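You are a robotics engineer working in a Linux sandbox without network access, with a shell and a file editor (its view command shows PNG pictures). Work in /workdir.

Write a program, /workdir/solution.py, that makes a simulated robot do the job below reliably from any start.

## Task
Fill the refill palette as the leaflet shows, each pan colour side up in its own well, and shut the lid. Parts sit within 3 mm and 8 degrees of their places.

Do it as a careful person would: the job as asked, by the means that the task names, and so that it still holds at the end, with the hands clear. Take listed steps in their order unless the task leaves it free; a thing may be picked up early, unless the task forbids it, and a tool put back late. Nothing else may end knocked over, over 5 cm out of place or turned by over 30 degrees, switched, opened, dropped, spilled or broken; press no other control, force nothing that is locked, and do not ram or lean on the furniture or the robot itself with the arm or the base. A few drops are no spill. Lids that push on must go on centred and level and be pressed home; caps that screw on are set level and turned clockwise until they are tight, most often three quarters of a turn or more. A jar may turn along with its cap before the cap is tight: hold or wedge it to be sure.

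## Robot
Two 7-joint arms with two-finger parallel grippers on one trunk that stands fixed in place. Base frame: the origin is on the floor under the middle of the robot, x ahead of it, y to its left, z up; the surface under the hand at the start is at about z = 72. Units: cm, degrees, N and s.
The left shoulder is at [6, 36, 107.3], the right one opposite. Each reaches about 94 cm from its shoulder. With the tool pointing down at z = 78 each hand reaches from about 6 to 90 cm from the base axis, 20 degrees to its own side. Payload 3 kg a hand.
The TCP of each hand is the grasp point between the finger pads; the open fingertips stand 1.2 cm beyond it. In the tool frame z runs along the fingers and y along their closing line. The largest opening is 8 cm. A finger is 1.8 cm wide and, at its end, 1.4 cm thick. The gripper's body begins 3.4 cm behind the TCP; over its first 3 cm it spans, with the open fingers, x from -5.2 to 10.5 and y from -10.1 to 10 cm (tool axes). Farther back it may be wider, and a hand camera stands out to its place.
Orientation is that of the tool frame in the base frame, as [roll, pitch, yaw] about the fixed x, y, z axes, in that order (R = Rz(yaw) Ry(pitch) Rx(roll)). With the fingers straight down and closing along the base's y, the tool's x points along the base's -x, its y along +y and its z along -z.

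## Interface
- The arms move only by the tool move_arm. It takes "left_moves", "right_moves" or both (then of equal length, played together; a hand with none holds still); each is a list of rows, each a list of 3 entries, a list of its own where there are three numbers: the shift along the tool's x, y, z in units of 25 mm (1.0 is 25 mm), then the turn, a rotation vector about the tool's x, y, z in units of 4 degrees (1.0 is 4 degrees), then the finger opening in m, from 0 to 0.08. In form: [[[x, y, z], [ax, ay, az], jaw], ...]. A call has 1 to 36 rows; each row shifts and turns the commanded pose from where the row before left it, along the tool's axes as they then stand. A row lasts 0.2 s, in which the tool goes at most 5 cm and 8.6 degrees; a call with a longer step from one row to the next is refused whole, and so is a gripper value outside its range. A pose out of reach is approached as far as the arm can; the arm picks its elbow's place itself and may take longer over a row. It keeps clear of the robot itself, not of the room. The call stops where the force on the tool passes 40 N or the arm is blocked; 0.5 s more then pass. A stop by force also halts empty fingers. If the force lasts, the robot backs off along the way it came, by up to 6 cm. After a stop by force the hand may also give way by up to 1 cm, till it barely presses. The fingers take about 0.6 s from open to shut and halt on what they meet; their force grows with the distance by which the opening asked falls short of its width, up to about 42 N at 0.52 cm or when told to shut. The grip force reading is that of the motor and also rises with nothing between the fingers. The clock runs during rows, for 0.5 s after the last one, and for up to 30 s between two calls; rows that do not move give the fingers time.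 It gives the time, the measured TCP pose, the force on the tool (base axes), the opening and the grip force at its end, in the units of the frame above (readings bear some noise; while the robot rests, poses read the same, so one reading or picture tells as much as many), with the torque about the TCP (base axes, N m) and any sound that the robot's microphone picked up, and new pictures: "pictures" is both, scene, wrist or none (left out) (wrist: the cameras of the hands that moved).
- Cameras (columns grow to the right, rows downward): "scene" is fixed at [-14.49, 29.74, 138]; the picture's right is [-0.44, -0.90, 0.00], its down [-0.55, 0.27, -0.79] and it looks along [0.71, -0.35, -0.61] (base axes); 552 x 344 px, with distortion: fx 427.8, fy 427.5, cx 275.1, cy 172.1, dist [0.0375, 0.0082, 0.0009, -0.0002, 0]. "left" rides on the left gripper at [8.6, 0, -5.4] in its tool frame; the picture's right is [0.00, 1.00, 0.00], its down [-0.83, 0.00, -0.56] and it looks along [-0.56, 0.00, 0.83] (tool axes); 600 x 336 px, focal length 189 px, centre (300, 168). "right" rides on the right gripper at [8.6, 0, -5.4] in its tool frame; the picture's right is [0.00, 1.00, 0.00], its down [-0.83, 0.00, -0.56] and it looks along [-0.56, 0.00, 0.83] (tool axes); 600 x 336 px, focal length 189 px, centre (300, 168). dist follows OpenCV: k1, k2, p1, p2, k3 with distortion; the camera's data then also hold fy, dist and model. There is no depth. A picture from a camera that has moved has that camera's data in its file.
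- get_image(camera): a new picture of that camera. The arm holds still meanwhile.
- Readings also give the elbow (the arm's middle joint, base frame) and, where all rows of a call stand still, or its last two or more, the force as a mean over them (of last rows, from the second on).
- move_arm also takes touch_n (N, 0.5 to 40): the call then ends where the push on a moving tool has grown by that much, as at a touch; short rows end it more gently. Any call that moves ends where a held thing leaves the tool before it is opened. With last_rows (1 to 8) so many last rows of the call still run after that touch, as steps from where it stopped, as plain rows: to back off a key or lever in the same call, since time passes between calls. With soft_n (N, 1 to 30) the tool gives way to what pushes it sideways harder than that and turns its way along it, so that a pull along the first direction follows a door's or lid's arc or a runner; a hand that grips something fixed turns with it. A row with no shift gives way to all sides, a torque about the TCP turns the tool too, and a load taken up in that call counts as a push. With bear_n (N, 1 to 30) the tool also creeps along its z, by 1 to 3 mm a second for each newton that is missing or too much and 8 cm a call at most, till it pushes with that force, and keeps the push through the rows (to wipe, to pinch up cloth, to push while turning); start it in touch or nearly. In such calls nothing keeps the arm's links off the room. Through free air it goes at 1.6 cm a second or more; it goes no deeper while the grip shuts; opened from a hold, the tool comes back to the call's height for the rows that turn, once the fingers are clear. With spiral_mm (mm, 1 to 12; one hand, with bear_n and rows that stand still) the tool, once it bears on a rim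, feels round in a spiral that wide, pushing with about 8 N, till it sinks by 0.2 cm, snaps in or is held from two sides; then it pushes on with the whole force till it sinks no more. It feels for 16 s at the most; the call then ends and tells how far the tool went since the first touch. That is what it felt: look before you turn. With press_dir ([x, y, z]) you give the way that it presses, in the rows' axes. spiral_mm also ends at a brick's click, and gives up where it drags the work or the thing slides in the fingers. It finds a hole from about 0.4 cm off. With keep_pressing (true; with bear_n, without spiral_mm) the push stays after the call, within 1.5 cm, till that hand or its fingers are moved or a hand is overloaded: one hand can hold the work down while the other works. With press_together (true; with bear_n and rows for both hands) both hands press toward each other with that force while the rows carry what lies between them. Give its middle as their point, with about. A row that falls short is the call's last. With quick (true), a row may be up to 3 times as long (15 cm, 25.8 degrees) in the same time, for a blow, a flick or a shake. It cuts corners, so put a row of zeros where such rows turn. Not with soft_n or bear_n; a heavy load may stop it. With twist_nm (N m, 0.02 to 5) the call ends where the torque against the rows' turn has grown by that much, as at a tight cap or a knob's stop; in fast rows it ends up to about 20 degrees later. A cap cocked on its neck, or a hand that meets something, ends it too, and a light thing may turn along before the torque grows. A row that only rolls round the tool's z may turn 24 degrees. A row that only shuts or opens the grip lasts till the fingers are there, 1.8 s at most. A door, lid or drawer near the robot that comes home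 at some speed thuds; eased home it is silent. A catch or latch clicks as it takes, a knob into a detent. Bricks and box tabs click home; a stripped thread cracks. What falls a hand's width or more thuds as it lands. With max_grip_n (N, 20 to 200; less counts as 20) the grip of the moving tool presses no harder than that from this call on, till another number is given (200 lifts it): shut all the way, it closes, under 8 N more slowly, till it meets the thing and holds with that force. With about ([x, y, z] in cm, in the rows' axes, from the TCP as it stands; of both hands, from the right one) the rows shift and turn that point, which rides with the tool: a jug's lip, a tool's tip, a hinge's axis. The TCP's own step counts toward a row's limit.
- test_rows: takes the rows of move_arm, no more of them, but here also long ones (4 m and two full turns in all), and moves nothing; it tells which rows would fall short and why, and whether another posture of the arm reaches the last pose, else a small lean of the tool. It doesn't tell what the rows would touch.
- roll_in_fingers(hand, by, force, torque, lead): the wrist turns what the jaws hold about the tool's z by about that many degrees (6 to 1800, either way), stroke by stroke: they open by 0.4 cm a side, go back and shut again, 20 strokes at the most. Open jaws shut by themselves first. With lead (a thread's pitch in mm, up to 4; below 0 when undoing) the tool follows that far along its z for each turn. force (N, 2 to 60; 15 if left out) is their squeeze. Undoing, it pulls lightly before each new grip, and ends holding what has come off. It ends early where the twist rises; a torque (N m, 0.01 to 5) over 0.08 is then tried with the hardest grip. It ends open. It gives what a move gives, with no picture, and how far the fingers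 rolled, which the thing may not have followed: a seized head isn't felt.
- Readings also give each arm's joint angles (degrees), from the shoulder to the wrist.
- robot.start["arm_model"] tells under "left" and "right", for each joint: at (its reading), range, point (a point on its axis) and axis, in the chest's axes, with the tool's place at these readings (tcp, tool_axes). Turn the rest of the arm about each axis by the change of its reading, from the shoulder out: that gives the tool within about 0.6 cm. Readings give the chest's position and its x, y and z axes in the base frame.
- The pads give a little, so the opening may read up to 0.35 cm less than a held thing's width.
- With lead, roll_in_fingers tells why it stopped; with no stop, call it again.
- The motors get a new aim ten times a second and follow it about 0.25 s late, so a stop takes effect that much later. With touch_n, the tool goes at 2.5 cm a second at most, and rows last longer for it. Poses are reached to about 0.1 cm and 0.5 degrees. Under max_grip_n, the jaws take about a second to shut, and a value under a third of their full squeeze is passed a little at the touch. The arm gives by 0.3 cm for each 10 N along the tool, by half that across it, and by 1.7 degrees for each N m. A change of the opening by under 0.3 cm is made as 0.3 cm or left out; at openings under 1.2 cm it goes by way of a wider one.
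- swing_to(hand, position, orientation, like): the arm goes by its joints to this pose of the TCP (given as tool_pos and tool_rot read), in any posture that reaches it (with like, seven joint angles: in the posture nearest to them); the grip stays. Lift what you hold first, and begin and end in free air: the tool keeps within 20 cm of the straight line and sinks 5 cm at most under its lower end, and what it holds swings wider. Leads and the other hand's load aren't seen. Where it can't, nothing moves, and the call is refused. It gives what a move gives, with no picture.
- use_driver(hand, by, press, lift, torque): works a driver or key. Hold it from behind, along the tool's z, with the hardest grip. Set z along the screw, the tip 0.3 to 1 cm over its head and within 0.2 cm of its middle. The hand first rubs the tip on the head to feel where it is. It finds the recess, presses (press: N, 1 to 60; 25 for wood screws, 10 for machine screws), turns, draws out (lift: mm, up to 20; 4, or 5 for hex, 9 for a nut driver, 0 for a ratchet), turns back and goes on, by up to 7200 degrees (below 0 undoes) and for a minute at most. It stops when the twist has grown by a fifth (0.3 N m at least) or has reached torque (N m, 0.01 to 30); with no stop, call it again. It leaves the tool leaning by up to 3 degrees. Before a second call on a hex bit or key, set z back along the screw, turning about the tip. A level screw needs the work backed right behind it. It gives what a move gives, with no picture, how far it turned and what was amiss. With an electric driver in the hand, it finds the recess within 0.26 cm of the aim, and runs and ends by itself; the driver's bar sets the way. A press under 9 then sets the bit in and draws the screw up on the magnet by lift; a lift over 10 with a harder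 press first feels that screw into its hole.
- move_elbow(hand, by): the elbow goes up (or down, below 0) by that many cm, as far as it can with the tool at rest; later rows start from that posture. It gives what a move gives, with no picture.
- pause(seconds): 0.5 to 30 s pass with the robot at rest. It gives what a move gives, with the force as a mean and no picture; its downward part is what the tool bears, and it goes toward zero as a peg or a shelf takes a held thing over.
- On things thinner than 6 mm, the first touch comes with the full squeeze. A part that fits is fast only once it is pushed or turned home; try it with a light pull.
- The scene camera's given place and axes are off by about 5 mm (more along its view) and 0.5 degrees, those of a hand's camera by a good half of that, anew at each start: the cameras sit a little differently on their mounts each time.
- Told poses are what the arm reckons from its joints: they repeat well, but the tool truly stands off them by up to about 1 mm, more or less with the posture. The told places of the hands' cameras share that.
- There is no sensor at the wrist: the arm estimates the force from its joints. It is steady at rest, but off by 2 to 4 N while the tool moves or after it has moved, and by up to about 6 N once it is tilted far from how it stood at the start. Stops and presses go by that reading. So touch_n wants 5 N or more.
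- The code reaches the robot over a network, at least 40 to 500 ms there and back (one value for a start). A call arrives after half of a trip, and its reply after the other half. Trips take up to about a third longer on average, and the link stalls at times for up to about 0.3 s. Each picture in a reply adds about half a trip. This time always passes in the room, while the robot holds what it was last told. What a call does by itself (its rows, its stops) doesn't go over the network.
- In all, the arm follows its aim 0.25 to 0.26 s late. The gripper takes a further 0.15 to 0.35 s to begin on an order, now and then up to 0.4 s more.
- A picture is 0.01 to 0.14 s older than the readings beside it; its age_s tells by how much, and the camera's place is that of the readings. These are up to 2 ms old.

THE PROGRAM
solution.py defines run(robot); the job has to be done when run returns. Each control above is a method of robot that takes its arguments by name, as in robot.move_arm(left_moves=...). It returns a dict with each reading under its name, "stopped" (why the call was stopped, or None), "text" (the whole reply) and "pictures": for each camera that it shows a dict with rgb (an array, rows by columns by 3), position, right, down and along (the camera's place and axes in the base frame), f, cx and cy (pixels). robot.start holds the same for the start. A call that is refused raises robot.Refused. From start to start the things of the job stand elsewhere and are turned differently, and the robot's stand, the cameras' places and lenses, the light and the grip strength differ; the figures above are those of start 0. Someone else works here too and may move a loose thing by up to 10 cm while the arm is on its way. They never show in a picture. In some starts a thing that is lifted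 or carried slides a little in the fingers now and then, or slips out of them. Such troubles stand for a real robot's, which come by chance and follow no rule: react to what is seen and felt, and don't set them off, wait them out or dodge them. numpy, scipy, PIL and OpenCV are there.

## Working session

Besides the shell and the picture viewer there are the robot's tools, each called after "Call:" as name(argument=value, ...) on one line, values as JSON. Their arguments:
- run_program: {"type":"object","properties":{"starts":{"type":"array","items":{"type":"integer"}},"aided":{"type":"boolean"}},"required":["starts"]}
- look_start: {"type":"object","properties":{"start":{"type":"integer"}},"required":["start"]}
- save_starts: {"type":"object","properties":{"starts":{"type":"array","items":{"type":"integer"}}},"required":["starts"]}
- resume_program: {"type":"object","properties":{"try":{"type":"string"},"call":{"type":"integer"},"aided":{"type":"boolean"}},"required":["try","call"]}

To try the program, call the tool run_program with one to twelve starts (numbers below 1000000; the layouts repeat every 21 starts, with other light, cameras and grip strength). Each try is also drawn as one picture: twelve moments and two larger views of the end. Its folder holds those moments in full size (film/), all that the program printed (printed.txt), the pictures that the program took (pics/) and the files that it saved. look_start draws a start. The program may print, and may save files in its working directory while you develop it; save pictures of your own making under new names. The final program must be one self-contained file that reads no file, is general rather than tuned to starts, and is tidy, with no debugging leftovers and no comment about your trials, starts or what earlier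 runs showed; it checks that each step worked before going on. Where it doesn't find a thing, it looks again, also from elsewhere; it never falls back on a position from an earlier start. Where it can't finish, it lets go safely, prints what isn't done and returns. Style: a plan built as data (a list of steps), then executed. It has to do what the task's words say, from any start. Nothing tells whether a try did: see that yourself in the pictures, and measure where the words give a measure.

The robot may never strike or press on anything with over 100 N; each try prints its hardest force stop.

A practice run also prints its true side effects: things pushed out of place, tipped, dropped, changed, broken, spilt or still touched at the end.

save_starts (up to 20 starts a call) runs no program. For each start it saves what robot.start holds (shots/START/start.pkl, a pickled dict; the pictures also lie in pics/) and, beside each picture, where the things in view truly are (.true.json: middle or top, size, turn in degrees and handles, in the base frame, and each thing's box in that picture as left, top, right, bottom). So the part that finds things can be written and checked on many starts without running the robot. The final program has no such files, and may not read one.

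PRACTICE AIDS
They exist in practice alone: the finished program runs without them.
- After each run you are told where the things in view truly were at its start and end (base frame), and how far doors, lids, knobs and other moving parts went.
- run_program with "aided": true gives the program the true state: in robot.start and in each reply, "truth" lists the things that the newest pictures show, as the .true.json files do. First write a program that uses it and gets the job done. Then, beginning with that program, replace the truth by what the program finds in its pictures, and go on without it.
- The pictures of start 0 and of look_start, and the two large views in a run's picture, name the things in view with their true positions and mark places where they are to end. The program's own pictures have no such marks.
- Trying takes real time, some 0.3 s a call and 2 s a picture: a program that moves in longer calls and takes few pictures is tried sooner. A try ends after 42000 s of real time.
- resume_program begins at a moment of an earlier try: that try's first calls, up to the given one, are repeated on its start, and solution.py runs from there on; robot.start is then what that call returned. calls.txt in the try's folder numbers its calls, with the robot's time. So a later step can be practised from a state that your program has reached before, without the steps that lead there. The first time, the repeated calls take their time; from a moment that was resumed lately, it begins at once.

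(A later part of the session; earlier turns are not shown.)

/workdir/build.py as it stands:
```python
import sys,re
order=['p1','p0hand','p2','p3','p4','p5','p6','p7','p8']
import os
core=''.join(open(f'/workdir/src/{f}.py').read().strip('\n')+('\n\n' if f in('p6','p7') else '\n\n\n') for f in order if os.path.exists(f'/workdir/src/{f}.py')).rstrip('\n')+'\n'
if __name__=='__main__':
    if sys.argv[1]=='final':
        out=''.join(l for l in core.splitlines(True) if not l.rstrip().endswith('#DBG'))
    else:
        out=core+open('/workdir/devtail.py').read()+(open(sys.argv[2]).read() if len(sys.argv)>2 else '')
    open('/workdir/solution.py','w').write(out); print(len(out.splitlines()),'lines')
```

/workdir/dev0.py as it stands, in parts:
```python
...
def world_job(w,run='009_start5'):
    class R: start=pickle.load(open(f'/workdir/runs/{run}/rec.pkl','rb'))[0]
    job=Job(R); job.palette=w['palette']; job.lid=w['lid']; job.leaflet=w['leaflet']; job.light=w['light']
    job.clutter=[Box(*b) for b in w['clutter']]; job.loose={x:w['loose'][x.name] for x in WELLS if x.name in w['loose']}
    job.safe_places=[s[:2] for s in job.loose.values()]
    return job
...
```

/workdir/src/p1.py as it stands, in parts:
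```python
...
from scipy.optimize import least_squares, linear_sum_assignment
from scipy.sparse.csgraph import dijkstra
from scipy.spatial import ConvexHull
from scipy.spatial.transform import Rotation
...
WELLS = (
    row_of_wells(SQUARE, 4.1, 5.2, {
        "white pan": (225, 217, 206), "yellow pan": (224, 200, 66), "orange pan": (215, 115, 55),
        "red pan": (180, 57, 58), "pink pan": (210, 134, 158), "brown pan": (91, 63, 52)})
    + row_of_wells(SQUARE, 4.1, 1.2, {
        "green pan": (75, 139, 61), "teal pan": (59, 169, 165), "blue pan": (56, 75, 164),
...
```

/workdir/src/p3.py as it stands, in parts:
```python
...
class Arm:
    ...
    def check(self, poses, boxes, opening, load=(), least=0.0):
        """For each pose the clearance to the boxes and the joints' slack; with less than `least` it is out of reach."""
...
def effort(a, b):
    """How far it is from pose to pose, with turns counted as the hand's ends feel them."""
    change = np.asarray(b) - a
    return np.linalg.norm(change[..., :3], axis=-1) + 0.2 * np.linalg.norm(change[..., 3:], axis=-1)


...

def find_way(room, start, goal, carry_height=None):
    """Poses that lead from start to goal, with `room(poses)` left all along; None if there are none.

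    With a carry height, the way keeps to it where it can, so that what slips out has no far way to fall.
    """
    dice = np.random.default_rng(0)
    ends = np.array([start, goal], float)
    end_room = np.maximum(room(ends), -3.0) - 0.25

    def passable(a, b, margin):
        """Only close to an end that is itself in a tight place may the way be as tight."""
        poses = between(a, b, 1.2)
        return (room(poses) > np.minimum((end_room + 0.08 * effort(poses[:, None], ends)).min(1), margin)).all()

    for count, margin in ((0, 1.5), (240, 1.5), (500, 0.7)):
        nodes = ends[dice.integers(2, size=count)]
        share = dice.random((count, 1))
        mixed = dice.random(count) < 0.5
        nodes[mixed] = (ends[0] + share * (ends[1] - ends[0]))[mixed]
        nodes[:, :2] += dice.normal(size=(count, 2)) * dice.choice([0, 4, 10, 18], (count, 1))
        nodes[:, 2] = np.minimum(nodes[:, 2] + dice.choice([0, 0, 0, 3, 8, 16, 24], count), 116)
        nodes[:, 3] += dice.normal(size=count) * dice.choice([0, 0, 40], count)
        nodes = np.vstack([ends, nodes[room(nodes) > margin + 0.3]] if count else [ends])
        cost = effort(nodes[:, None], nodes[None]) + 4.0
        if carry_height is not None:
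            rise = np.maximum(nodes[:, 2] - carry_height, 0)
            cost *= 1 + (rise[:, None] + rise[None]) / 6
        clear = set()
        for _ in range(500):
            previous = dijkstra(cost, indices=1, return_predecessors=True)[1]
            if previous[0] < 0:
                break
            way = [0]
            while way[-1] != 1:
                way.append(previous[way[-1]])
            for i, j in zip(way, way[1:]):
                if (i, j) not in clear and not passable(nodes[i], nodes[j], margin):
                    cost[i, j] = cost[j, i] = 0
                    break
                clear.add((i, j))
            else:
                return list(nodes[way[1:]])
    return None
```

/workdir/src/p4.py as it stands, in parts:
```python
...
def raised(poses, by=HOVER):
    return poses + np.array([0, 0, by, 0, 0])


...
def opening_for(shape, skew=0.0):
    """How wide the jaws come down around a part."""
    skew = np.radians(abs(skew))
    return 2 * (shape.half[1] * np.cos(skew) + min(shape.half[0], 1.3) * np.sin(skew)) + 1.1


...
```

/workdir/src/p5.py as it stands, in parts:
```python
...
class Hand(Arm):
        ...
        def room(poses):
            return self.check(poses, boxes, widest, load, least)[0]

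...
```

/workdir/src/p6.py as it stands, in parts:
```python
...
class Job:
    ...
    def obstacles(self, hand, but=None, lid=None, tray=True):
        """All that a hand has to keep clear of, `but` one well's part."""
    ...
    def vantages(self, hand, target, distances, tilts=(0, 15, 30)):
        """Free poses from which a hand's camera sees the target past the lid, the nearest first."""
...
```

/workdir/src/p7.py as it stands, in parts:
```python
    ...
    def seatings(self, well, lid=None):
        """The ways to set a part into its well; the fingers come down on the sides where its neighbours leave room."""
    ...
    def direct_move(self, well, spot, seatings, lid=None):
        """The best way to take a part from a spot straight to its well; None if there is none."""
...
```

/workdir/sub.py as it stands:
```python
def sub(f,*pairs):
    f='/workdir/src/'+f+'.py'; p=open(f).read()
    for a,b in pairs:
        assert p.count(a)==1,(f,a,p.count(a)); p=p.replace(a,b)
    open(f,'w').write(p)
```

View /workdir/v/a.png

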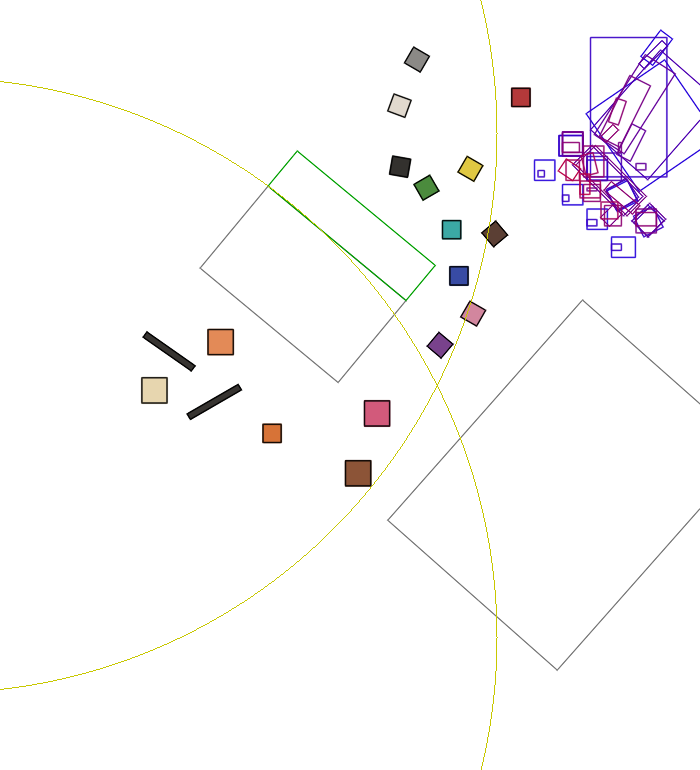

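```bash
cd /workdir && python - <<'E'
p=open('src/p3.py').read()
a=p.index('def find_way')
p=p[:a]+'''def find_way(room, start, goal, carry_height=None):
    """Poses that lead from start to goal, with `room(poses)` left all along; None if there are none.

    With a carry height, the way keeps to it where it can, so that what slips out has no far way to fall.
    """
    dice = np.random.default_rng(0)
    ends = np.array([start, goal], float)
    end_room = np.maximum(room(ends), -3.0) - 0.25

    def passable(a, b, margin, levels=8):
        """For pairs of poses, by halving; only close to an end in a tight place may the way be as tight."""
        a, b = np.broadcast_arrays(np.atleast_2d(a), np.atleast_2d(b))
        free = np.ones(len(a), bool)
        for parts in 2 ** np.arange(1, levels + 1):
            unsure = free & (effort(a, b) > 0.6 * parts)
            if unsure.any():
                shares = np.arange(1, parts, 2)[:, None] / parts
                poses = (a[unsure, None] + shares * (b - a)[unsure, None]).reshape(-1, 5)
                need = np.minimum((end_room + 0.08 * effort(poses[:, None], ends)).min(1), margin)
                free[unsure] = (room(poses) > need).reshape(-1, len(shares)).all(1)
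        return free

    def cost(a, b):
        rise = 0 if carry_height is None else np.maximum((a[..., 2] + b[..., 2]) / 2 - carry_height, 0)
        return (effort(a, b) + 4 * (a != b).any(-1)) * (1 + rise / 3)

    if passable(start, goal, 1.5):
        return [goal]
    for count, margin in ((200, 1.5), (600, 0.7)):
        near = dice.integers(2, size=count)
        shares = dice.random((count, 2)) * (dice.random((count, 2)) < 0.4)
        nodes = ends[near] + shares[:, [0, 0, 0, 1, 1]] * (ends[1 - near] - ends[near])
        nodes[:, :2] += dice.normal(size=(count, 2)) * dice.choice([0, 3, 10, 18], (count, 1))
        nodes[:, 2] = np.minimum(nodes[:, 2] + dice.choice([0, 0, 0, 3, 8, 14, 20, 26], count), 116)
        nodes[:, 3] += dice.normal(size=count) * dice.choice([0, 0, 0, 40], count)
        nodes = nodes[room(nodes) > margin + 0.3]
        firsts, lasts = (np.vstack([end, nodes[passable(end, nodes, margin)]]) for end in ends)
        totals = cost(start, firsts)[:, None] + cost(firsts[:, None], lasts) + cost(lasts, goal)
        ranks = np.unique(np.geomspace(1, totals.size, 8 * count).astype(int)) - 1
        for batch in np.array_split(np.argsort(totals, axis=None)[ranks], 8):
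            a, b = firsts[batch // len(lasts)], lasts[batch % len(lasts)]
            for k in np.nonzero(passable(a, b, margin, 3))[0]:
                if passable(a[k], b[k], margin):
                    way = [start, a[k], b[k], goal]
                    return [pose for before, pose in zip(way, way[1:]) if (pose != before).any()]
    return None
'''
open('src/p3.py','w').write(p)
from sub import sub
sub('p1',('from scipy.sparse.csgraph import dijkstra\n',''))
E
cat > t8.py <<'E'
from dev0 import *
W=pickle.load(open('v/worlds3.pkl','rb')); rng=np.random.default_rng(0)
for k in map(int,sys.argv[1:]):
    job=world_job(W[k]); out=[]; T=[]
    for well in WELLS:
        if well not in job.loose: continue
        m=job.direct_move(well,job.loose[well],job.seatings(well))
        if not m: continue
        h=m.hand; V=job.vantages(h,job.palette,(17,21)); op=opening_for(well.shape)
        for a,b,load,w in ((raised(m.source),raised(m.target),m.grip.load(well.shape),2.6),(V[rng.integers(len(V))],raised(m.source),(),8.0),(raised(m.target),h.rest,(),8.0)):
            B=job.obstacles(h,well if len(load) else None); least=min(h.check([a,b],[],w)[1].min()-2,0); t=time.time()
            way=find_way(lambda p:h.check(p,B,w,load,least)[0],a,b,min(a[2],b[2]) if len(load) else None); T.append(time.time()-t)
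            if way is None: out.append('FAIL(%s %s %s)'%(well.name,a,b))
            elif len(load): out.append('%d:%.0f'%(len(way),max(p[2] for p in way)-b[2]))
    print(k,' '.join(out),'t mean %.1f max %.1f'%(np.mean(T),max(T)),flush=True)
E
python t8.py 7 0 1 2 & python t8.py 3 4 6 9; wait
```

```text
7 3:14 1:0 3:19 1:0 3:20 3:14 1:0 1:0 1:0 1:0 1:0 1:0 t mean 0.1 max 1.1
3 3:0 3:0 1:0 3:14 3:14 1:0 1:0 3:8 1:0 1:0 1:0 1:0 1:0 1:0 t mean 0.2 max 1.3
0 1:0 1:0 1:0 1:0 1:0 1:0 1:0 1:0 1:0 2:0 1:0 3:19 2:20 1:0 3:20 t mean 0.1 max 0.7
1 1:0 1:0 1:0 1:0 1:0 2:0 1:0 1:0 1:0 1:0 1:0 t mean 0.1 max 1.2
4 2:0 3:14 3:14 3:0 3:0 2:0 2:0 1:0 1:0 2:0 1:0 1:0 1:0 t mean 0.2 max 0.7
2 1:0 1:0 1:0 1:0 1:0 1:0 1:0 3:14 1:0 1:0 1:0 1:0 1:0 1:0 t mean 0.1 max 0.8
6 1:0 3:0 1:0 1:0 3:19 1:0 1:0 1:0 3:2 2:0 3:7 3:7 3:3 t mean 0.3 max 0.9
9 1:0 1:0 1:0 1:0 1:0 3:0 1:0 1:0 3:0 1:0 1:0 3:2 1:0 3:0 t mean 0.1 max 0.8
```

```bash
cd /workdir && ls && wc -l src/*.py && cat build.py && cat src/p1*.py src/p0hand.py
```

```text
build.py
cal0.py
cal1.py
dev0.py
devtail.py
lg
lib0.py
pics
runs
shots
solution.py
src
src_c3
start0
sub.py
t1.py
t2.py
t3.py
t4.py
t5.py
t6.py
t7.py
t8.py
v
vis0.py
x1.py
x2.py
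x3.py
xdrop.py
    5 src/p0hand.py
  207 src/p1.py
  438 src/p2.py
  202 src/p3.py
   84 src/p4.py
  161 src/p5.py
  240 src/p6.py
  212 src/p7.py
  141 src/p8.py
 1690 total
import sys,re
order=['p1','p0hand','p2','p3','p4','p5','p6','p7','p8']
import os
core=''.join(open(f'/workdir/src/{f}.py').read().strip('\n')+('\n\n' if f in('p6','p7') else '\n\n\n') for f in order if os.path.exists(f'/workdir/src/{f}.py')).rstrip('\n')+'\n'
if __name__=='__main__':
    if sys.argv[1]=='final':
        out=''.join(l for l in core.splitlines(True) if not l.rstrip().endswith('#DBG'))
    else:
        out=core+open('/workdir/devtail.py').read()+(open(sys.argv[2]).read() if len(sys.argv)>2 else '')
    open('/workdir/solution.py','w').write(out); print(len(out.splitlines()),'lines')
"""Fill the refill palette and shut its lid.

Units are cm and degrees. A "spot" is (x, y, z, yaw) of a thing. The palette's
own frame has its origin in the middle of the tray and +y toward the hinge.
"""
import copy
from dataclasses import dataclass, replace
from functools import partial

import cv2
import numpy as np
from scipy import ndimage
from scipy.optimize import least_squares, linear_sum_assignment
from scipy.spatial import ConvexHull
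from scipy.spatial.transform import Rotation

# ------------------------------------------------------------------ the things

TABLE = 72.0
FLOOR = TABLE + 0.65                   # floor of the wells
DECK = TABLE + 1.15                    # top of the tray
TRAY = np.array([12.8, 7.6])           # half sizes of the tray
TRAY_COLOUR = np.array([192.0, 171.0, 150.0])
STICK_COLOUR = (55, 52, 49)
TABLE_SHADE = 0.75                     # brightness of the table against the tray
LID_LENGTH, LID_DEPTH, LID_TAB = 15.2, 0.9, 0.9
PUSH_RADIUS = 13.8                     # from the hinge to where the fingertips push the lid
FINGERTIPS = np.array([0.9, 1.42])     # half sizes of the shut fingertips
LEAFLET_WIDTH, LEAFLET_LENGTH, LEAFLET_LEAN = 42.0, 30.0, 30.0


@dataclass(frozen=True)
class Shape:
    name: str
    half: tuple       # half length and half width
    face: tuple       # the same for its plain face
    height: float
    period: float     # the turn after which it looks the same; 0 for any
    chip: float       # half size of the colour chip in its well


SQUARE = Shape("square", (1.3, 1.3), (1.18, 1.18), 1.0, 90.0, 0.52)
ROUND = Shape("round", (1.8, 1.8), (1.68, 1.68), 1.0, 0.0, 0.72)
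STICK = Shape("stick", (4.2, 0.45), (2.9, 0.45), 0.9, 180.0, 0.0)


@dataclass(frozen=True)
class Well:
    name: str
    shape: Shape
    place: tuple
    colour: tuple


def row_of_wells(shape, pitch, y, colours):
    middle = (len(colours) - 1) / 2
    return [Well(name, shape, ((i - middle) * pitch, y), colour)
            for i, (name, colour) in enumerate(colours.items())]


# The leaflet's layout, in the leaflet's order of work.
WELLS = (
    row_of_wells(SQUARE, 4.1, 5.2, {
        "white pan": (225, 217, 206), "yellow pan": (224, 200, 66), "orange pan": (215, 115, 55),
        "red pan": (180, 57, 58), "pink pan": (210, 134, 158), "brown pan": (91, 63, 52)})
    + row_of_wells(SQUARE, 4.1, 1.2, {
        "green pan": (75, 139, 61), "teal pan": (59, 169, 165), "blue pan": (56, 75, 164),
        "purple pan": (121, 66, 140), "grey pan": (139, 137, 134), "black pan": (51, 49, 46)})
    + row_of_wells(STICK, 11.6, -6.2, {"first applicator": STICK_COLOUR, "second applicator": STICK_COLOUR})
    + row_of_wells(ROUND, 5.8, -3.0, {
        "highlighter": (231, 214, 175), "rose blush": (210, 90, 123),
        "peach blush": (227, 138, 87), "bronzer": (140, 84, 55)}))
CHIPPED = [well for well in WELLS if well.shape.chip]

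# -------------------------------------------------------------------- geometry


def turned(axis, degrees):
    """Rotation matrices about 'x', 'y' or 'z', for any array of angles."""
    angle = np.radians(degrees)
    i = "xyz".index(axis)
    j, k = (i + 1) % 3, (i + 2) % 3
    matrix = np.zeros(np.shape(angle) + (3, 3))
    matrix[..., i, i] = 1
    matrix[..., j, j] = matrix[..., k, k] = np.cos(angle)
    matrix[..., k, j] = np.sin(angle)
    matrix[..., j, k] = -np.sin(angle)
    return matrix


def wrap(angle, period=360.0):
    """The angle's equivalent nearest to zero; a period of 0 makes all angles alike."""
    return (angle + period / 2) % period - period / 2 if period else angle * 0.0


def bearing(vectors):
    return np.degrees(np.arctan2(vectors[..., 1], vectors[..., 0]))


def unit(vectors):
    return vectors / np.maximum(np.linalg.norm(vectors, axis=-1, keepdims=True), 1e-9)


def to_world(spot, local):
    """Points given in a spot's frame, with or without a height, in the base frame."""
    local = np.asarray(local, float)
    return local @ turned("z", spot[3]).T[:local.shape[-1]] + spot[:3]


def to_local(spot, points):
    return (np.asarray(points)[..., :3] - spot[:3]) @ turned("z", spot[3])


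def spot_in(spot, place, z):
    """The spot at a place of another spot's frame, at height z."""
    return np.array([*to_world(spot, place)[:2], z, spot[3]])


def at_height(spot, z):
    return np.array([spot[0], spot[1], z, spot[3]])


def apart(a, b):
    return float(np.hypot(a[0] - b[0], a[1] - b[1]))


def outline(half, circular=False):
    """Points and outward normals along an outline, in four runs of equal length."""
    quarter = np.linspace(-1, 1, 12)
    if circular:
        angle = np.radians((np.arange(4)[:, None] * 90 + quarter * 41.25).ravel())
        normals = np.c_[np.cos(angle), np.sin(angle)]
        return normals * half[0], normals
    normals = np.repeat([[1.0, 0], [0, 1], [-1, 0], [0, -1]], len(quarter), axis=0)
    along = normals[:, ::-1] * [-1, 1] * np.tile(quarter, 4)[:, None]
    return normals * half + along * (np.array(half) - 0.15), normals


@dataclass
class Box:
    middle: np.ndarray
    axes: np.ndarray
    half: np.ndarray

    @classmethod
    def spanning(cls, origin, axes, low, high):
        low, high = np.array(low, float), np.array(high, float)
        return cls(origin + axes @ (low + high) / 2, axes, (high - low) / 2)

    @classmethod
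    def standing(cls, spot, half):
        """From the table up to the spot's height."""
        return cls.spanning(spot[:3], turned("z", spot[3]), (-half[0], -half[1], TABLE - spot[2]), (*half, 0))

    def distance(self, points):
        beyond = np.abs((points - self.middle) @ self.axes) - self.half
        return np.linalg.norm(np.maximum(beyond, 0), axis=-1) + np.minimum(beyond.max(-1), 0)

    def corners(self):
        signs = np.array([(x, y, z) for x in (-1, 1) for y in (-1, 1) for z in (-1, 1)])
        return self.middle + (signs * self.half) @ self.axes.T


def lid_frame(palette, angle):
    """The hinge's middle, and axes along the hinge, from the lid's free edge to the hinge and out of its top."""
    return to_world(at_height(palette, DECK), (0, TRAY[1])), turned("z", palette[3]) @ turned("x", -angle)


def lid_box(palette, angle):
    return Box.spanning(*lid_frame(palette, angle), (-TRAY[0], -LID_LENGTH, 0), (TRAY[0], 0, LID_DEPTH))


def lid_boxes(palette, angle):
    """The pane, the four bars of its frame and the tab."""
    frame, x, y, z = lid_frame(palette, angle), TRAY[0], -LID_LENGTH, LID_DEPTH
    return [Box.spanning(*frame, low, high) for low, high in (
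        ((-x, y, z - 0.25), (x, 0, z)), ((-x, y, 0), (x, y + 0.4, z)), ((-x, -0.4, 0), (x, 0, z)),
        ((-x, y, 0), (0.4 - x, 0, z)), ((x - 0.4, y, 0), (x, 0, z)), ((-1.7, y - LID_TAB, 0.3), (1.7, y, z)))]


def lid_pushes(palette, angles, heading):
    """Poses at which shut fingertips that point down lead the lid through these angles."""
    side = np.sign(angles[0] - angles[-1])    # 1 from behind the lid, -1 from before it
    rim = LID_LENGTH + LID_TAB
    section = np.array([(r, LID_DEPTH) for r in np.arange(PUSH_RADIUS, rim + 0.05, 0.1)]
                       + [(LID_LENGTH, 0), (rim, 0.3)])
    cos, sin = np.cos(np.radians(angles))[:, None], np.sin(np.radians(angles))[:, None]
    back, up = section[:, 1] * sin - section[:, 0] * cos, section[:, 0] * sin + section[:, 1] * cos
    tip = np.minimum(up[:, :1], up[:, -2:-1]) if side < 0 else up[:, :1]
    finger = np.abs(turned("z", heading - palette[3])[1, :2]) @ FINGERTIPS
    y = TRAY[1] + side * (np.where(up >= tip, side * back, -np.inf).max(1) + finger)
    tcps = to_world(at_height(palette, DECK), np.c_[0 * y, y, tip + 1.2])
    return np.c_[tcps, np.full(len(y), heading), 0 * y]


def leaflet_axes(yaw):
    """Along the foot, up the sheet and out of its printed side."""
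    return turned("z", yaw) @ turned("x", 90 - LEAFLET_LEAN)


def leaflet_box(foot, thickness):
    return Box.spanning(foot[:3], leaflet_axes(foot[3]),
                        (-LEAFLET_WIDTH / 2, 0, -thickness), (LEAFLET_WIDTH / 2, LEAFLET_LENGTH, 0))


def apart_all(points, spot):
    return np.linalg.norm(points[:, :2] - spot[:2], axis=1)
CAMERA = np.array([8.6, 0.0, -5.4])
CAMERA_AXES = np.array([[0, 1, 0], [-0.829, 0, -0.559], [-0.559, 0, 0.829]]).T
FINGER_BLOCKS = [[(x, y, z) for x in (-1.05, 1.05) for y, z in side] for side in (
    [(-0.15, 1.35), (1.6, 1.35), (-0.15, -1.0), (1.9, -1.0)],
    [(0.3, -0.6), (1.9, -0.6), (0.6, -3.8), (3.0, -3.8)])]
```

```bash
cd /workdir && cat src/p2*.py
```

```text
# ---------------------------------------------------------------------- vision


class View:
    """A picture of a hand camera; `mount` is that camera's error on its bracket."""

    def __init__(self, picture, opening, mount):
        self.rgb = np.asarray(picture["rgb"], np.float32)
        self.focal = picture["f"]
        self.centre = np.array([picture["cx"], picture["cy"]]) - 0.5
        left, _, right = np.linalg.svd(np.array([picture[k] for k in ("right", "down", "along")]).T)
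        self.told = np.array(picture["position"], float), left @ right
        self.remount(mount)
        self.shown = self.beside_fingers(opening)

    def remount(self, mount):
        position, axes = self.told
        self.position = position + axes @ mount[:3]
        self.axes = axes @ Rotation.from_rotvec(mount[3:], degrees=True).as_matrix()

    def beside_fingers(self, opening):
        """The pixels that the gripper does not cover."""
        shown = np.ones(self.rgb.shape[:2], np.uint8)
        for side in (-1, 1):
            for block in FINGER_BLOCKS:
                corners = np.array([[x, side * (opening / 2 + y), z] for x, y, z in block])
                local = (corners - CAMERA) @ CAMERA_AXES
                pixels = local[:, :2] / local[:, 2:] * self.focal + self.centre
                cv2.fillConvexPoly(shown, cv2.convexHull(pixels.round().astype(np.int32)), 0)
        shown[int(0.92 * len(shown)):] = 0
        return shown

    def project(self, points):
        local = (points - self.position) @ self.axes
        return local[..., :2] / np.maximum(local[..., 2:], 1e-3) * self.focal + self.centre

    def ray(self, pixels):
        local = np.concatenate([(pixels - self.centre) / self.focal, np.ones_like(pixels[..., :1])], -1)
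        return unit(local @ self.axes.T)

    def colours(self, points):
        """The colours at a grid of points; NaN where the picture does not show them."""
        pixels = np.clip(self.project(points), -9, 9999).astype(np.float32)
        found = cv2.remap(self.rgb, pixels, None, cv2.INTER_CUBIC, borderMode=cv2.BORDER_REPLICATE)
        found[cv2.remap(self.shown, pixels, None, cv2.INTER_NEAREST) == 0] = np.nan
        return found

    def shows(self, point):
        return bool(np.isfinite(self.colours(np.reshape(point[:3], (1, 1, 3)))).all())

    def without(self, boxes):
        """The same view, less all that lies on or behind these boxes."""
        view = copy.copy(self)
        rays = self.ray(np.dstack(np.indices(self.shown.shape, float)[::-1]))
        for box in boxes:
            start, along = (self.position - box.middle) @ box.axes, rays @ box.axes + 1e-9
            first, second = ((side * (box.half + 0.25) - start) / along for side in (-1, 1))
            enter, leave = np.minimum(first, second).max(-1), np.maximum(first, second).min(-1)
            view.shown = view.shown & (leave < np.maximum(enter, 0))
        return view


def grid(half, step):
    """A grid of (x, y) about the origin; x runs along the columns and y along the rows."""
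    xs, ys = (np.arange(-round(h / step), round(h / step) + 1) * step for h in half)
    return np.stack(np.meshgrid(xs, ys), -1)


def median(values, axis=0):
    """The median of what is not NaN."""
    ordered = np.sort(values, axis)
    count = np.isfinite(values).sum(axis, keepdims=True)
    low, high = (np.take_along_axis(ordered, k // 2, axis) for k in (np.maximum(count - 1, 0), count))
    return ((low + high) / 2).squeeze(axis)


def mosaic(views, points):
    return median(np.array([view.colours(points) for view in views]))


def logs(colours):
    return np.log(np.maximum(colours, 0) + 15.0)


def chroma(colours):
    red, green, blue = np.moveaxis(logs(colours), -1, 0)
    return np.stack([red - green, (red + green) / 2 - blue], -1)


def peaks(score, spacing, least):
    """Rows and columns of the local maxima, the best first."""
    rows, columns = np.nonzero((score >= ndimage.maximum_filter(score, spacing)) & (score > least))
    order = np.argsort(-score[rows, columns])
    return list(zip(rows[order], columns[order]))


def step_edge(strips):
    """How much the colour changes along each strip."""
    return np.linalg.norm(ndimage.gaussian_filter1d(logs(strips), 2.0, axis=1, order=1), axis=-1) * 10


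def bright_edge(strips):
    """How much each strip brightens outward."""
    return ndimage.gaussian_filter1d(np.sqrt(np.abs(strips.mean(-1))), 2.0, axis=1, order=1) * 2


def face_edge(strips, face):
    """How fast each strip departs from the colour `face`, where it first does so."""
    unlike = np.linalg.norm(strips - face, axis=-1) / (face.mean() + 60)
    reached = ndimage.maximum_filter1d(np.nan_to_num(unlike), 15, axis=1, origin=7) + 0 * unlike
    inside = 1 / (1 + (np.roll(unlike, 12, axis=1) / 0.4) ** 4)
    return ndimage.gaussian_filter1d(reached, 2.0, axis=1, order=1) * 10 * inside


def face_colour(view, shape, spot):
    return median(view.colours(to_world(spot, [0.4 * outline(shape.face)[0]]))[0])


def fit_outline(view, spot, half, circular, response, reach=0.5, swing=6.0):
    """Move an outline from `spot` onto the picture's edges, in the spot's plane.

    Returns the new spot, the share of each side that lies on an edge, and by
    how much the outline had to grow.
    """
    points, normals = outline(half, circular)
    lever = np.radians(points[:, 0] * normals[:, 1] - points[:, 1] * normals[:, 0])
    effect = np.c_[normals, lever, np.ones(len(points))]
    index = np.arange(len(points))
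    spot, step = np.array(spot, float), 0.02
    for span, turn in ((reach, swing), (0.1, 0.0)):
        offsets = np.arange(-span - 0.5, span + 0.5, step)
        strips = points[:, None] + normals[:, None] * offsets[:, None]
        strength = np.maximum(np.nan_to_num(response(view.colours(to_world(spot, strips)))), 0)
        shifts = np.linspace(-span, span, 2 * int(span / 0.08) + 1)
        turns = np.linspace(-turn, turn, 2 * int(turn * half[0] / 5) + 1)
        trials = np.stack(np.meshgrid(shifts, shifts, turns, [0.0]), -1).reshape(-1, 4)
        where = np.clip(np.round((trials @ effect.T - offsets[0]) / step), 8, len(offsets) - 9).astype(int)
        support = ndimage.uniform_filter1d(strength / (strength + 0.4), 3, axis=1)[index, where]
        window = where[support.sum(1).argmax()][:, None] + np.arange(-6, 7)
        top = window[index, strength[index[:, None], window].argmax(1)]
        before, peak, after = (strength[index, top + k] for k in (-1, 0, 1))
        edge = (peak > 0.08) & (peak >= before) & (peak >= after)
        found = offsets[top] + step * (after - before) / (2 * np.maximum(2 * peak - before - after, 1e-6))
        trust = edge * peak / (peak + 0.2)
        weight = trust
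        for _ in range(5):
            change = np.linalg.solve((effect.T * weight) @ effect + np.diag([0.01, 0.01, 1e-5, 0.05]),
                                     effect.T @ (weight * found))
            miss = found - effect @ change
            weight = trust / (1 + (miss / 0.03) ** 2)
        spot = np.array([*to_world(spot, change[:2]), spot[3] + change[2]])
    return spot, (edge & (np.abs(miss) < 0.07)).reshape(4, -1).mean(1), change[3]


def spot_palette(views, middle, half, yaws, filled):
    """The palette's rough spot within `half` of `middle`, and how well its pattern of colours fits there."""
    step, border = 0.25, 52
    field = grid(np.add(half, border * step), step) + middle[:2]
    picture = chroma(mosaic(views, np.dstack([field, np.full(field.shape[:2], FLOOR + len(filled) / len(WELLS))])))
    picture = np.where(np.isnan(picture), chroma(TRAY_COLOUR), picture).astype(np.float32)
    picture = cv2.GaussianBlur(picture, (0, 0), 1.5)
    local = grid((border * step,) * 2, step)
    pattern = np.zeros(local.shape, np.float32)
    for well in CHIPPED:
        size = well.shape.half[0] if well in filled else well.shape.chip
        pattern[np.abs(local - well.place).max(-1) < size] = chroma(np.array(well.colour)) - chroma(TRAY_COLOUR)
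    pattern = cv2.GaussianBlur(pattern, (0, 0), 1.5)
    tray = (np.abs(local) < TRAY - 0.7).all(-1).astype(np.float32)
    inner = np.s_[border:-border, border:-border]
    best = None, -np.inf
    for yaw in yaws:
        turn = cv2.getRotationMatrix2D((border, border), -float(yaw), 1)
        mask, wanted = (cv2.warpAffine(image, turn, tray.shape) for image in (tray / tray.sum(), pattern))
        wanted -= (wanted * mask[..., None]).sum((0, 1))
        match = sum(cv2.filter2D(picture[..., k], -1, wanted[..., k] * mask) for k in (0, 1))
        spread = cv2.filter2D((picture ** 2).sum(-1), -1, mask) - (cv2.filter2D(picture, -1, mask) ** 2).sum(-1)
        score = (match / np.sqrt((np.abs(spread) + 1e-3) * ((wanted ** 2).sum(-1) * mask).sum()))[inner]
        at = np.unravel_index(score.argmax(), score.shape)
        if score[at] > best[1]:
            best = np.array([*field[inner][at], FLOOR, yaw]), float(score[at])
    return best


def sight_chips(view, palette, wells, reach):
    """(well, pixel) for the middle of each of these wells' chips that shows clearly."""
    sightings = []
    for well in wells:
        guess = spot_in(palette, well.place, FLOOR)
        if not well.shape.chip or not view.shows(guess):
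            continue
        spot, shares, growth = fit_outline(view, guess, (well.shape.chip,) * 2, False, step_edge, reach, 0.0)
        if shares.min() > 0.6 and abs(growth) < 0.08:
            sightings.append((well, view.project(spot[:3])))
    return sightings


def calibrate(views, palette, mount, filled):
    """The palette's spot and the camera's mount that best explain the chips in these views."""
    empty = [well for well in CHIPPED if well not in filled]
    guesses = [spot_palette([view], palette, (1.5, 1.5), palette[3] + np.arange(-3, 4), filled)[0] for view in views]
    for reach in (0.4, 0.2):
        seen = [(view, sight_chips(view, guess, empty, reach)) for view, guess in zip(views, guesses)]
        seen = [(view, np.array([w.place for w, _ in chips]), np.array([p for _, p in chips]))
                for view, chips in seen if len(chips) >= 4]
        if len(seen) < 2:
            return None

        def misses(guess):
            spot, sags = np.array([guess[0], guess[1], FLOOR, guess[2]]), guess[9:].reshape(-1, 3)
            for view in views:
                view.remount(guess[3:9])
            return np.concatenate([(view.project(to_world(spot, places) + sag) - pixels).ravel() / 0.15
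                                   for (view, places, pixels), sag in zip(seen, sags)]
                                  + [guess[3:9] / 0.3, guess[9:] / 0.03])

        fit = least_squares(misses, np.r_[palette[[0, 1, 3]], mount, np.zeros(3 * len(seen))], loss="soft_l1")
        error = np.median(np.abs(misses(fit.x)))
        palette, mount = np.array([fit.x[0], fit.x[1], FLOOR, fit.x[2]]), fit.x[3:9]
        guesses = [palette] * len(views)
        log('cal', [len(s[1]) for s in seen], error, palette, mount, np.abs(fit.x[9:]).max())  #DBG
    return (palette, mount) if error < 2 else None


def tray_light(views, palette):
    """The light's colour, as the camera renders it on the tray."""
    places = [[(x, y) for x in (-8.2, -4.1, 0, 4.1, 8.2) for y in (3.2, -0.7)]]
    light = median(mosaic(views, to_world(at_height(palette, DECK), places))[0]) / TRAY_COLOUR
    return light / light.mean()


@dataclass(eq=False)
class Find:
    """Something that looks like a part."""
    shape: Shape
    spot: np.ndarray
    score: float
    colour: np.ndarray    # as it would look in the tray's light

    def mismatch(self, colour):
        colour = np.asarray(colour, float)
        hue = np.linalg.norm(chroma(self.colour) - chroma(colour))
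        return float(np.hypot(hue, 0.7 * (logs(self.colour) - logs(colour)).mean()))


def search_parts(views, middle, half, light, base=TABLE, shapes=(SQUARE, ROUND, STICK)):
    """Everything with a part's outline and a plain face that lies on the height `base`."""
    step, border = 0.15, 24
    field = grid(np.add(half, border * step), step) + middle[:2]
    picture = mosaic(views, np.dstack([field, np.full(field.shape[:2], base + 0.95)])) / light
    tones = logs(picture).astype(np.float32)
    dx, dy = (np.nan_to_num(ndimage.gaussian_filter(tones, (0.7, 0.7, 0), order=order))
              for order in ((0, 1, 0), (1, 0, 0)))
    slopes = [np.linalg.norm(dx * np.cos(a) + dy * np.sin(a), axis=-1) for a in np.arange(12) * np.pi / 12]
    slopes = [(slope / (slope + 0.08)).astype(np.float32) for slope in slopes]
    edges = [cv2.dilate(slopes[k] - 0.6 * slopes[k - 6], np.ones((2, 2))) for k in range(12)]
    busy = np.where(np.isnan(tones[..., 0]), 1, np.maximum(slopes[0], slopes[6]))
    rows, columns = np.array(busy.shape) - 2 * border

    def shifted(image, point):
        column, row = np.round(point / step).astype(int) + border
        return image[row:row + rows, column:column + columns]

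    finds = []
    for shape in shapes:
        points, normals = (part[1::3] for part in outline(np.add(shape.face, 0.07 * (shape is not STICK)), shape is ROUND))
        inside = np.unique(points * [0.5, 0.0 if shape is STICK else 0.5], axis=0)
        yaws = np.arange(0, shape.period or 1, 5 if shape is STICK else 10)
        scores = []
        for yaw in yaws:
            turn = turned("z", yaw)[:2, :2].T
            bins = np.round((np.degrees(np.arctan2(normals[:, 1], normals[:, 0])) + yaw) / 15).astype(int) % 12
            sides = np.array([shifted(edges[k], point) for k, point in zip(bins, points @ turn)])
            sides = sides.reshape(4, -1, rows, columns).mean(1)
            plain = np.mean([shifted(busy, point) for point in inside @ turn], 0)
            scores.append(0.5 * sides.mean(0) + 0.5 * sides.min(0) - (0.2 if shape is STICK else 0.5) * plain)
        best = np.max(scores, 0)
        for row, column in peaks(best, 15, 0.1)[:60]:
            yaw = yaws[np.argmax([score[row, column] for score in scores])]
            spot = np.array([*field[row + border, column + border], base + shape.height, yaw])
            around = outline(np.add(shape.half, 1.1), shape is not STICK)[0]
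            face, table = (median(mosaic(views, to_world(spot, part[None]))[0]) / light for part in (inside, around))
            if base == TABLE and not chroma(table)[0] > 0.08:
                continue
            shade = table.mean() / TRAY_COLOUR.mean() / (TABLE_SHADE if base == TABLE else 1.0)
            if shape is STICK:
                tips = mosaic(views, to_world(spot, [[(x, 0, -0.2) for x in (-3.6, 3.6)]]))[0] / light
                if not (tips.mean(1) > max(0.9 * table.mean(), 1.5 * face.mean())).all():
                    continue
                face = face * shade * np.mean(STICK_COLOUR) / face.mean()
            if np.isfinite(shade * face.sum()):
                finds.append(Find(shape, spot, float(best[row, column]), face / shade))
    return finds


def find_lid(views, palette, light):
    """The lid's angle, from the green of its frame; None where the frame does not show."""
    along = np.linspace(0, 1, 24)[:, None]
    x, y = TRAY[0] - 0.2, 0.2 - LID_LENGTH
    bars = np.vstack([np.add(a, along * np.subtract(b, a)) for a, b in (
        ((-x, y), (x, y)), ((-x, y / 3), (-x, y)), ((x, y / 3), (x, y)))])
    frame = np.vstack([np.c_[bars, np.full(len(bars), depth)] for depth in (0.15, 0.45, 0.75)])
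    angles = np.arange(-4, 135, 0.5)
    hinge, axes = lid_frame(palette, angles)
    colours = np.concatenate([view.colours(hinge + frame @ axes.transpose(0, 2, 1)) for view in views], 1)
    green = np.clip(0.2 - chroma(colours / light)[..., 0] / 0.2, 0, 1)
    score = np.nansum(green, 1) / (np.isfinite(green).sum(1) + 20)
    log('lid', score.max(), np.median(score), angles[score.argmax()])  #DBG
    if score.max() < 0.15 + 2 * np.median(score):
        return None
    weight = np.maximum(score - 0.8 * score.max(), 0) * (np.abs(angles - angles[score.argmax()]) < 6)
    return float(angles @ weight / weight.sum())


def find_leaflet(views, light, palette):
    """The spot of the leaflet's foot, where pale paper rises from the ruddy table; None without one."""
    edge = LEAFLET_WIDTH / 2
    rim = np.array([(x, 0, 0, -1) for x in np.linspace(1 - edge, edge - 1, 16)]
                   + [(side * edge, y, side, 0) for side in (-1, 1) for y in (2, 5, 8, 11, 14)])

    def contrast(feet, gap):
        tones = []
        for side in (-1, 1):
            local = np.c_[rim[:, :2] + side * gap * rim[:, 2:], np.zeros(len(rim))]
            points = feet[:, None, :3] + local @ leaflet_axes(feet[:, 3]).transpose(0, 2, 1)
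            tones.append(np.array([np.clip(chroma(view.colours(points) / light)[..., 0], 0.09, 0.17)
                                   for view in views]))
        step = np.nan_to_num(median((tones[1] - tones[0]) / 0.08))
        return np.where(rim[:, 2] == 0, 1.0, 0.7) @ step.T / len(rim)

    def printed(foot):
        """How well the views agree on what is printed on the sheet."""
        sheet = foot[:3] + (grid((edge - 2, 8), 0.4) + (0, 10)) @ leaflet_axes(foot[3]).T[:2]
        inks = [chroma(view.colours(sheet)).reshape(-1, 2) for view in views]
        inks = np.array([np.nan_to_num(ink - median(ink)).ravel() for ink in inks])
        agreement = inks @ inks.T
        return (agreement.sum() - agreement.trace()) / (agreement.trace() + 50)

    trials = np.array([(*(palette[:2] + shift), TABLE, np.degrees(np.arctan2(shift[1], shift[0])) - 90 + turn)
                       for shift in grid((54, 54), 3.0).reshape(-1, 2) if 12 < np.hypot(*shift) < 54
                       for turn in range(-60, 61, 10)])
    feet = []
    for foot in trials[np.argsort(-contrast(trials, 2.5))[:400]]:
        if len(feet) < 14 and all(apart(foot, other) > 8 for other in feet):
            feet.append(foot)
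    feet = np.array(feet)
    nudges = np.array([(x, y, 0, 2 * t) for x in (-1, 0, 1) for y in (-1, 0, 1) for t in (-1, 0, 1)])
    for size in np.repeat([2.0, 1.0, 0.5, 0.25], 3):
        trials = feet[:, None] + nudges * size
        scores = contrast(trials.reshape(-1, 4), size).reshape(len(feet), -1)
        feet = trials[np.arange(len(feet)), scores.argmax(1)]
    scores = contrast(feet, 0.8) * np.clip([printed(foot) for foot in feet], 0, 1)
    return feet[scores.argmax()] if scores.max() > 0.15 else None


def find_clutter(views, light, known):
    """Boxes around strongly coloured things that stand on the table, other than the `known` boxes."""
    step = 0.5
    field = grid((45, 55), step) + (65, 5)
    table = median(chroma(mosaic(views, np.dstack([field, np.full(field.shape[:2], TABLE)])) / light).reshape(-1, 2))
    boxes, solid = [], np.ones(field.shape[:2], bool)
    for z in TABLE + np.arange(1.2, 17, 1.5):
        points = np.dstack([field, np.full(field.shape[:2], z)])
        hues = np.array([chroma(view.colours(points) / light) - table for view in views])
        shown = np.isfinite(hues[..., 0])
        odd = shown & ndimage.maximum_filter((hues > 0.2).any(-1), (1, 3, 3))
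        borne = ndimage.binary_dilation(solid, iterations=3)
        solid = borne & (odd.sum(0) >= np.maximum(3, 0.85 * shown.sum(0)))
        for box in known:
            solid &= box.distance(points * [1, 1, 0] + [0, 0, TABLE]) > 1.0
        labels, count = ndimage.label(solid)
        for label in range(1, count + 1):
            cells = field[labels == label].astype(np.float32)
            if len(cells) >= 3:
                (x, y), size, yaw = cv2.minAreaRect(cells)
                boxes.append(Box(np.array([x, y, z]), turned("z", yaw), np.r_[np.array(size) / 2 + 0.2, 1.3]))
    return boxes


def assign_parts(finds, wells):
    """For each well the find that is its part, where there is a likely one."""
    kept = []
    for find in sorted(finds, key=lambda find: -find.score):
        plausible = min(find.mismatch(well.colour) for well in WELLS if well.shape is find.shape) < 0.6
        if plausible and all(apart(find.spot, other.spot) > 1.9 for other in kept):
            kept.append(find)
    cost = np.full((len(wells), len(kept) + len(wells)), 0.3)
    cost[:, :len(kept)] = [[find.mismatch(well.colour) - find.score if find.shape is well.shape else 9
                            for find in kept] for well in wells]
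    return {wells[i]: kept[j] for i, j in zip(*linear_sum_assignment(cost)) if j < len(kept)}


def fit_part(view, shape, spot, reach=0.4, swing=8.0):
    """A level part's exact spot, starting from a rough one; None if its outline is not there."""
    response = bright_edge if shape is STICK else partial(face_edge, face=face_colour(view, shape, spot))
    found, shares, growth = fit_outline(view, spot, shape.face, shape is ROUND, response, reach,
                                        swing if shape.period else 0.0)
    log('fit', shape.name, found, to_local(spot, found)[:2], found[3] - spot[3], shares, growth)  #DBG
    return found if shares.mean() > 0.6 and (shares[:2] + shares[2:]).min() > 0.9 and abs(growth) < 0.12 else None


def fit_askew(views, shape, spot):
    """The spot of a part that may lie at any height and aslant, its slant in degrees, and how well it fits."""
    dice = np.random.default_rng(0)
    points, normals = (part[1::2] for part in outline(shape.face, shape is ROUND))
    gaps = np.array([-0.3, -0.1, 0.1, 0.3])
    rings = (points + gaps[:, None, None] * normals).reshape(-1, 2)
    signs = -np.repeat(np.sign(gaps), len(points))
    faces = [face_colour(view, shape, spot) for view in views]
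    pose, spread = np.r_[spot, 0, 0], np.array([0.3, 0.3, 0.4, 6.0, 10.0, 10.0])
    for _ in range(16):
        trials = pose + spread * dice.normal(size=(400, 6))
        axes = turned("z", trials[:, 3]) @ turned("y", trials[:, 4]) @ turned("x", trials[:, 5])
        places = trials[:, None, :3] + rings @ axes.transpose(0, 2, 1)[:, :2]
        unlike = np.array([np.linalg.norm(view.colours(places) - face, axis=-1) / (0.15 * face.mean() + 10)
                           for view, face in zip(views, faces)])
        scores = (np.nan_to_num(1 / (1 + unlike ** 2) - 0.5) * signs).mean((0, 2)) * 2
        best = np.argsort(-scores)[:40]
        pose, spread = trials[best].mean(0), 1.15 * trials[best].std(0)
    return pose[:4], np.hypot(pose[4], 0 if shape is STICK else pose[5]), scores[best].mean()


def fit_palette(view, palette, wells, focus):
    """The palette's spot as this view shows it, truest near the well `focus`; None if its chips are not there."""
    chips = sight_chips(view, palette, wells, 0.5)
    expected = [w for w in wells if w.shape.chip and view.shows(spot_in(palette, w.place, FLOOR))]
    if not chips or len(chips) < 0.4 * len(expected):
        return None
    places, pixels = np.array([w.place for w, _ in chips]), np.array([pixel for _, pixel in chips])
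    weights = 1 / (0.1 + 0.02 * np.linalg.norm(places - focus.place, axis=1, keepdims=True))

    def misses(spot):
        return np.r_[((view.project(to_world(spot, places)) - pixels) * weights).ravel(),
                     (spot - at_height(palette, FLOOR)) / (1.0, 1.0, 0.04, 1.0)]

    fit = least_squares(misses, palette, loss="soft_l1")
    log('palette', fit.x, fit.x - palette, len(chips), len(expected), focus in [w for w, _ in chips], np.abs(fit.fun[:-4]).mean())  #DBG
    return fit.x if np.median(np.abs(fit.fun[:-4])) < 3 else None
```

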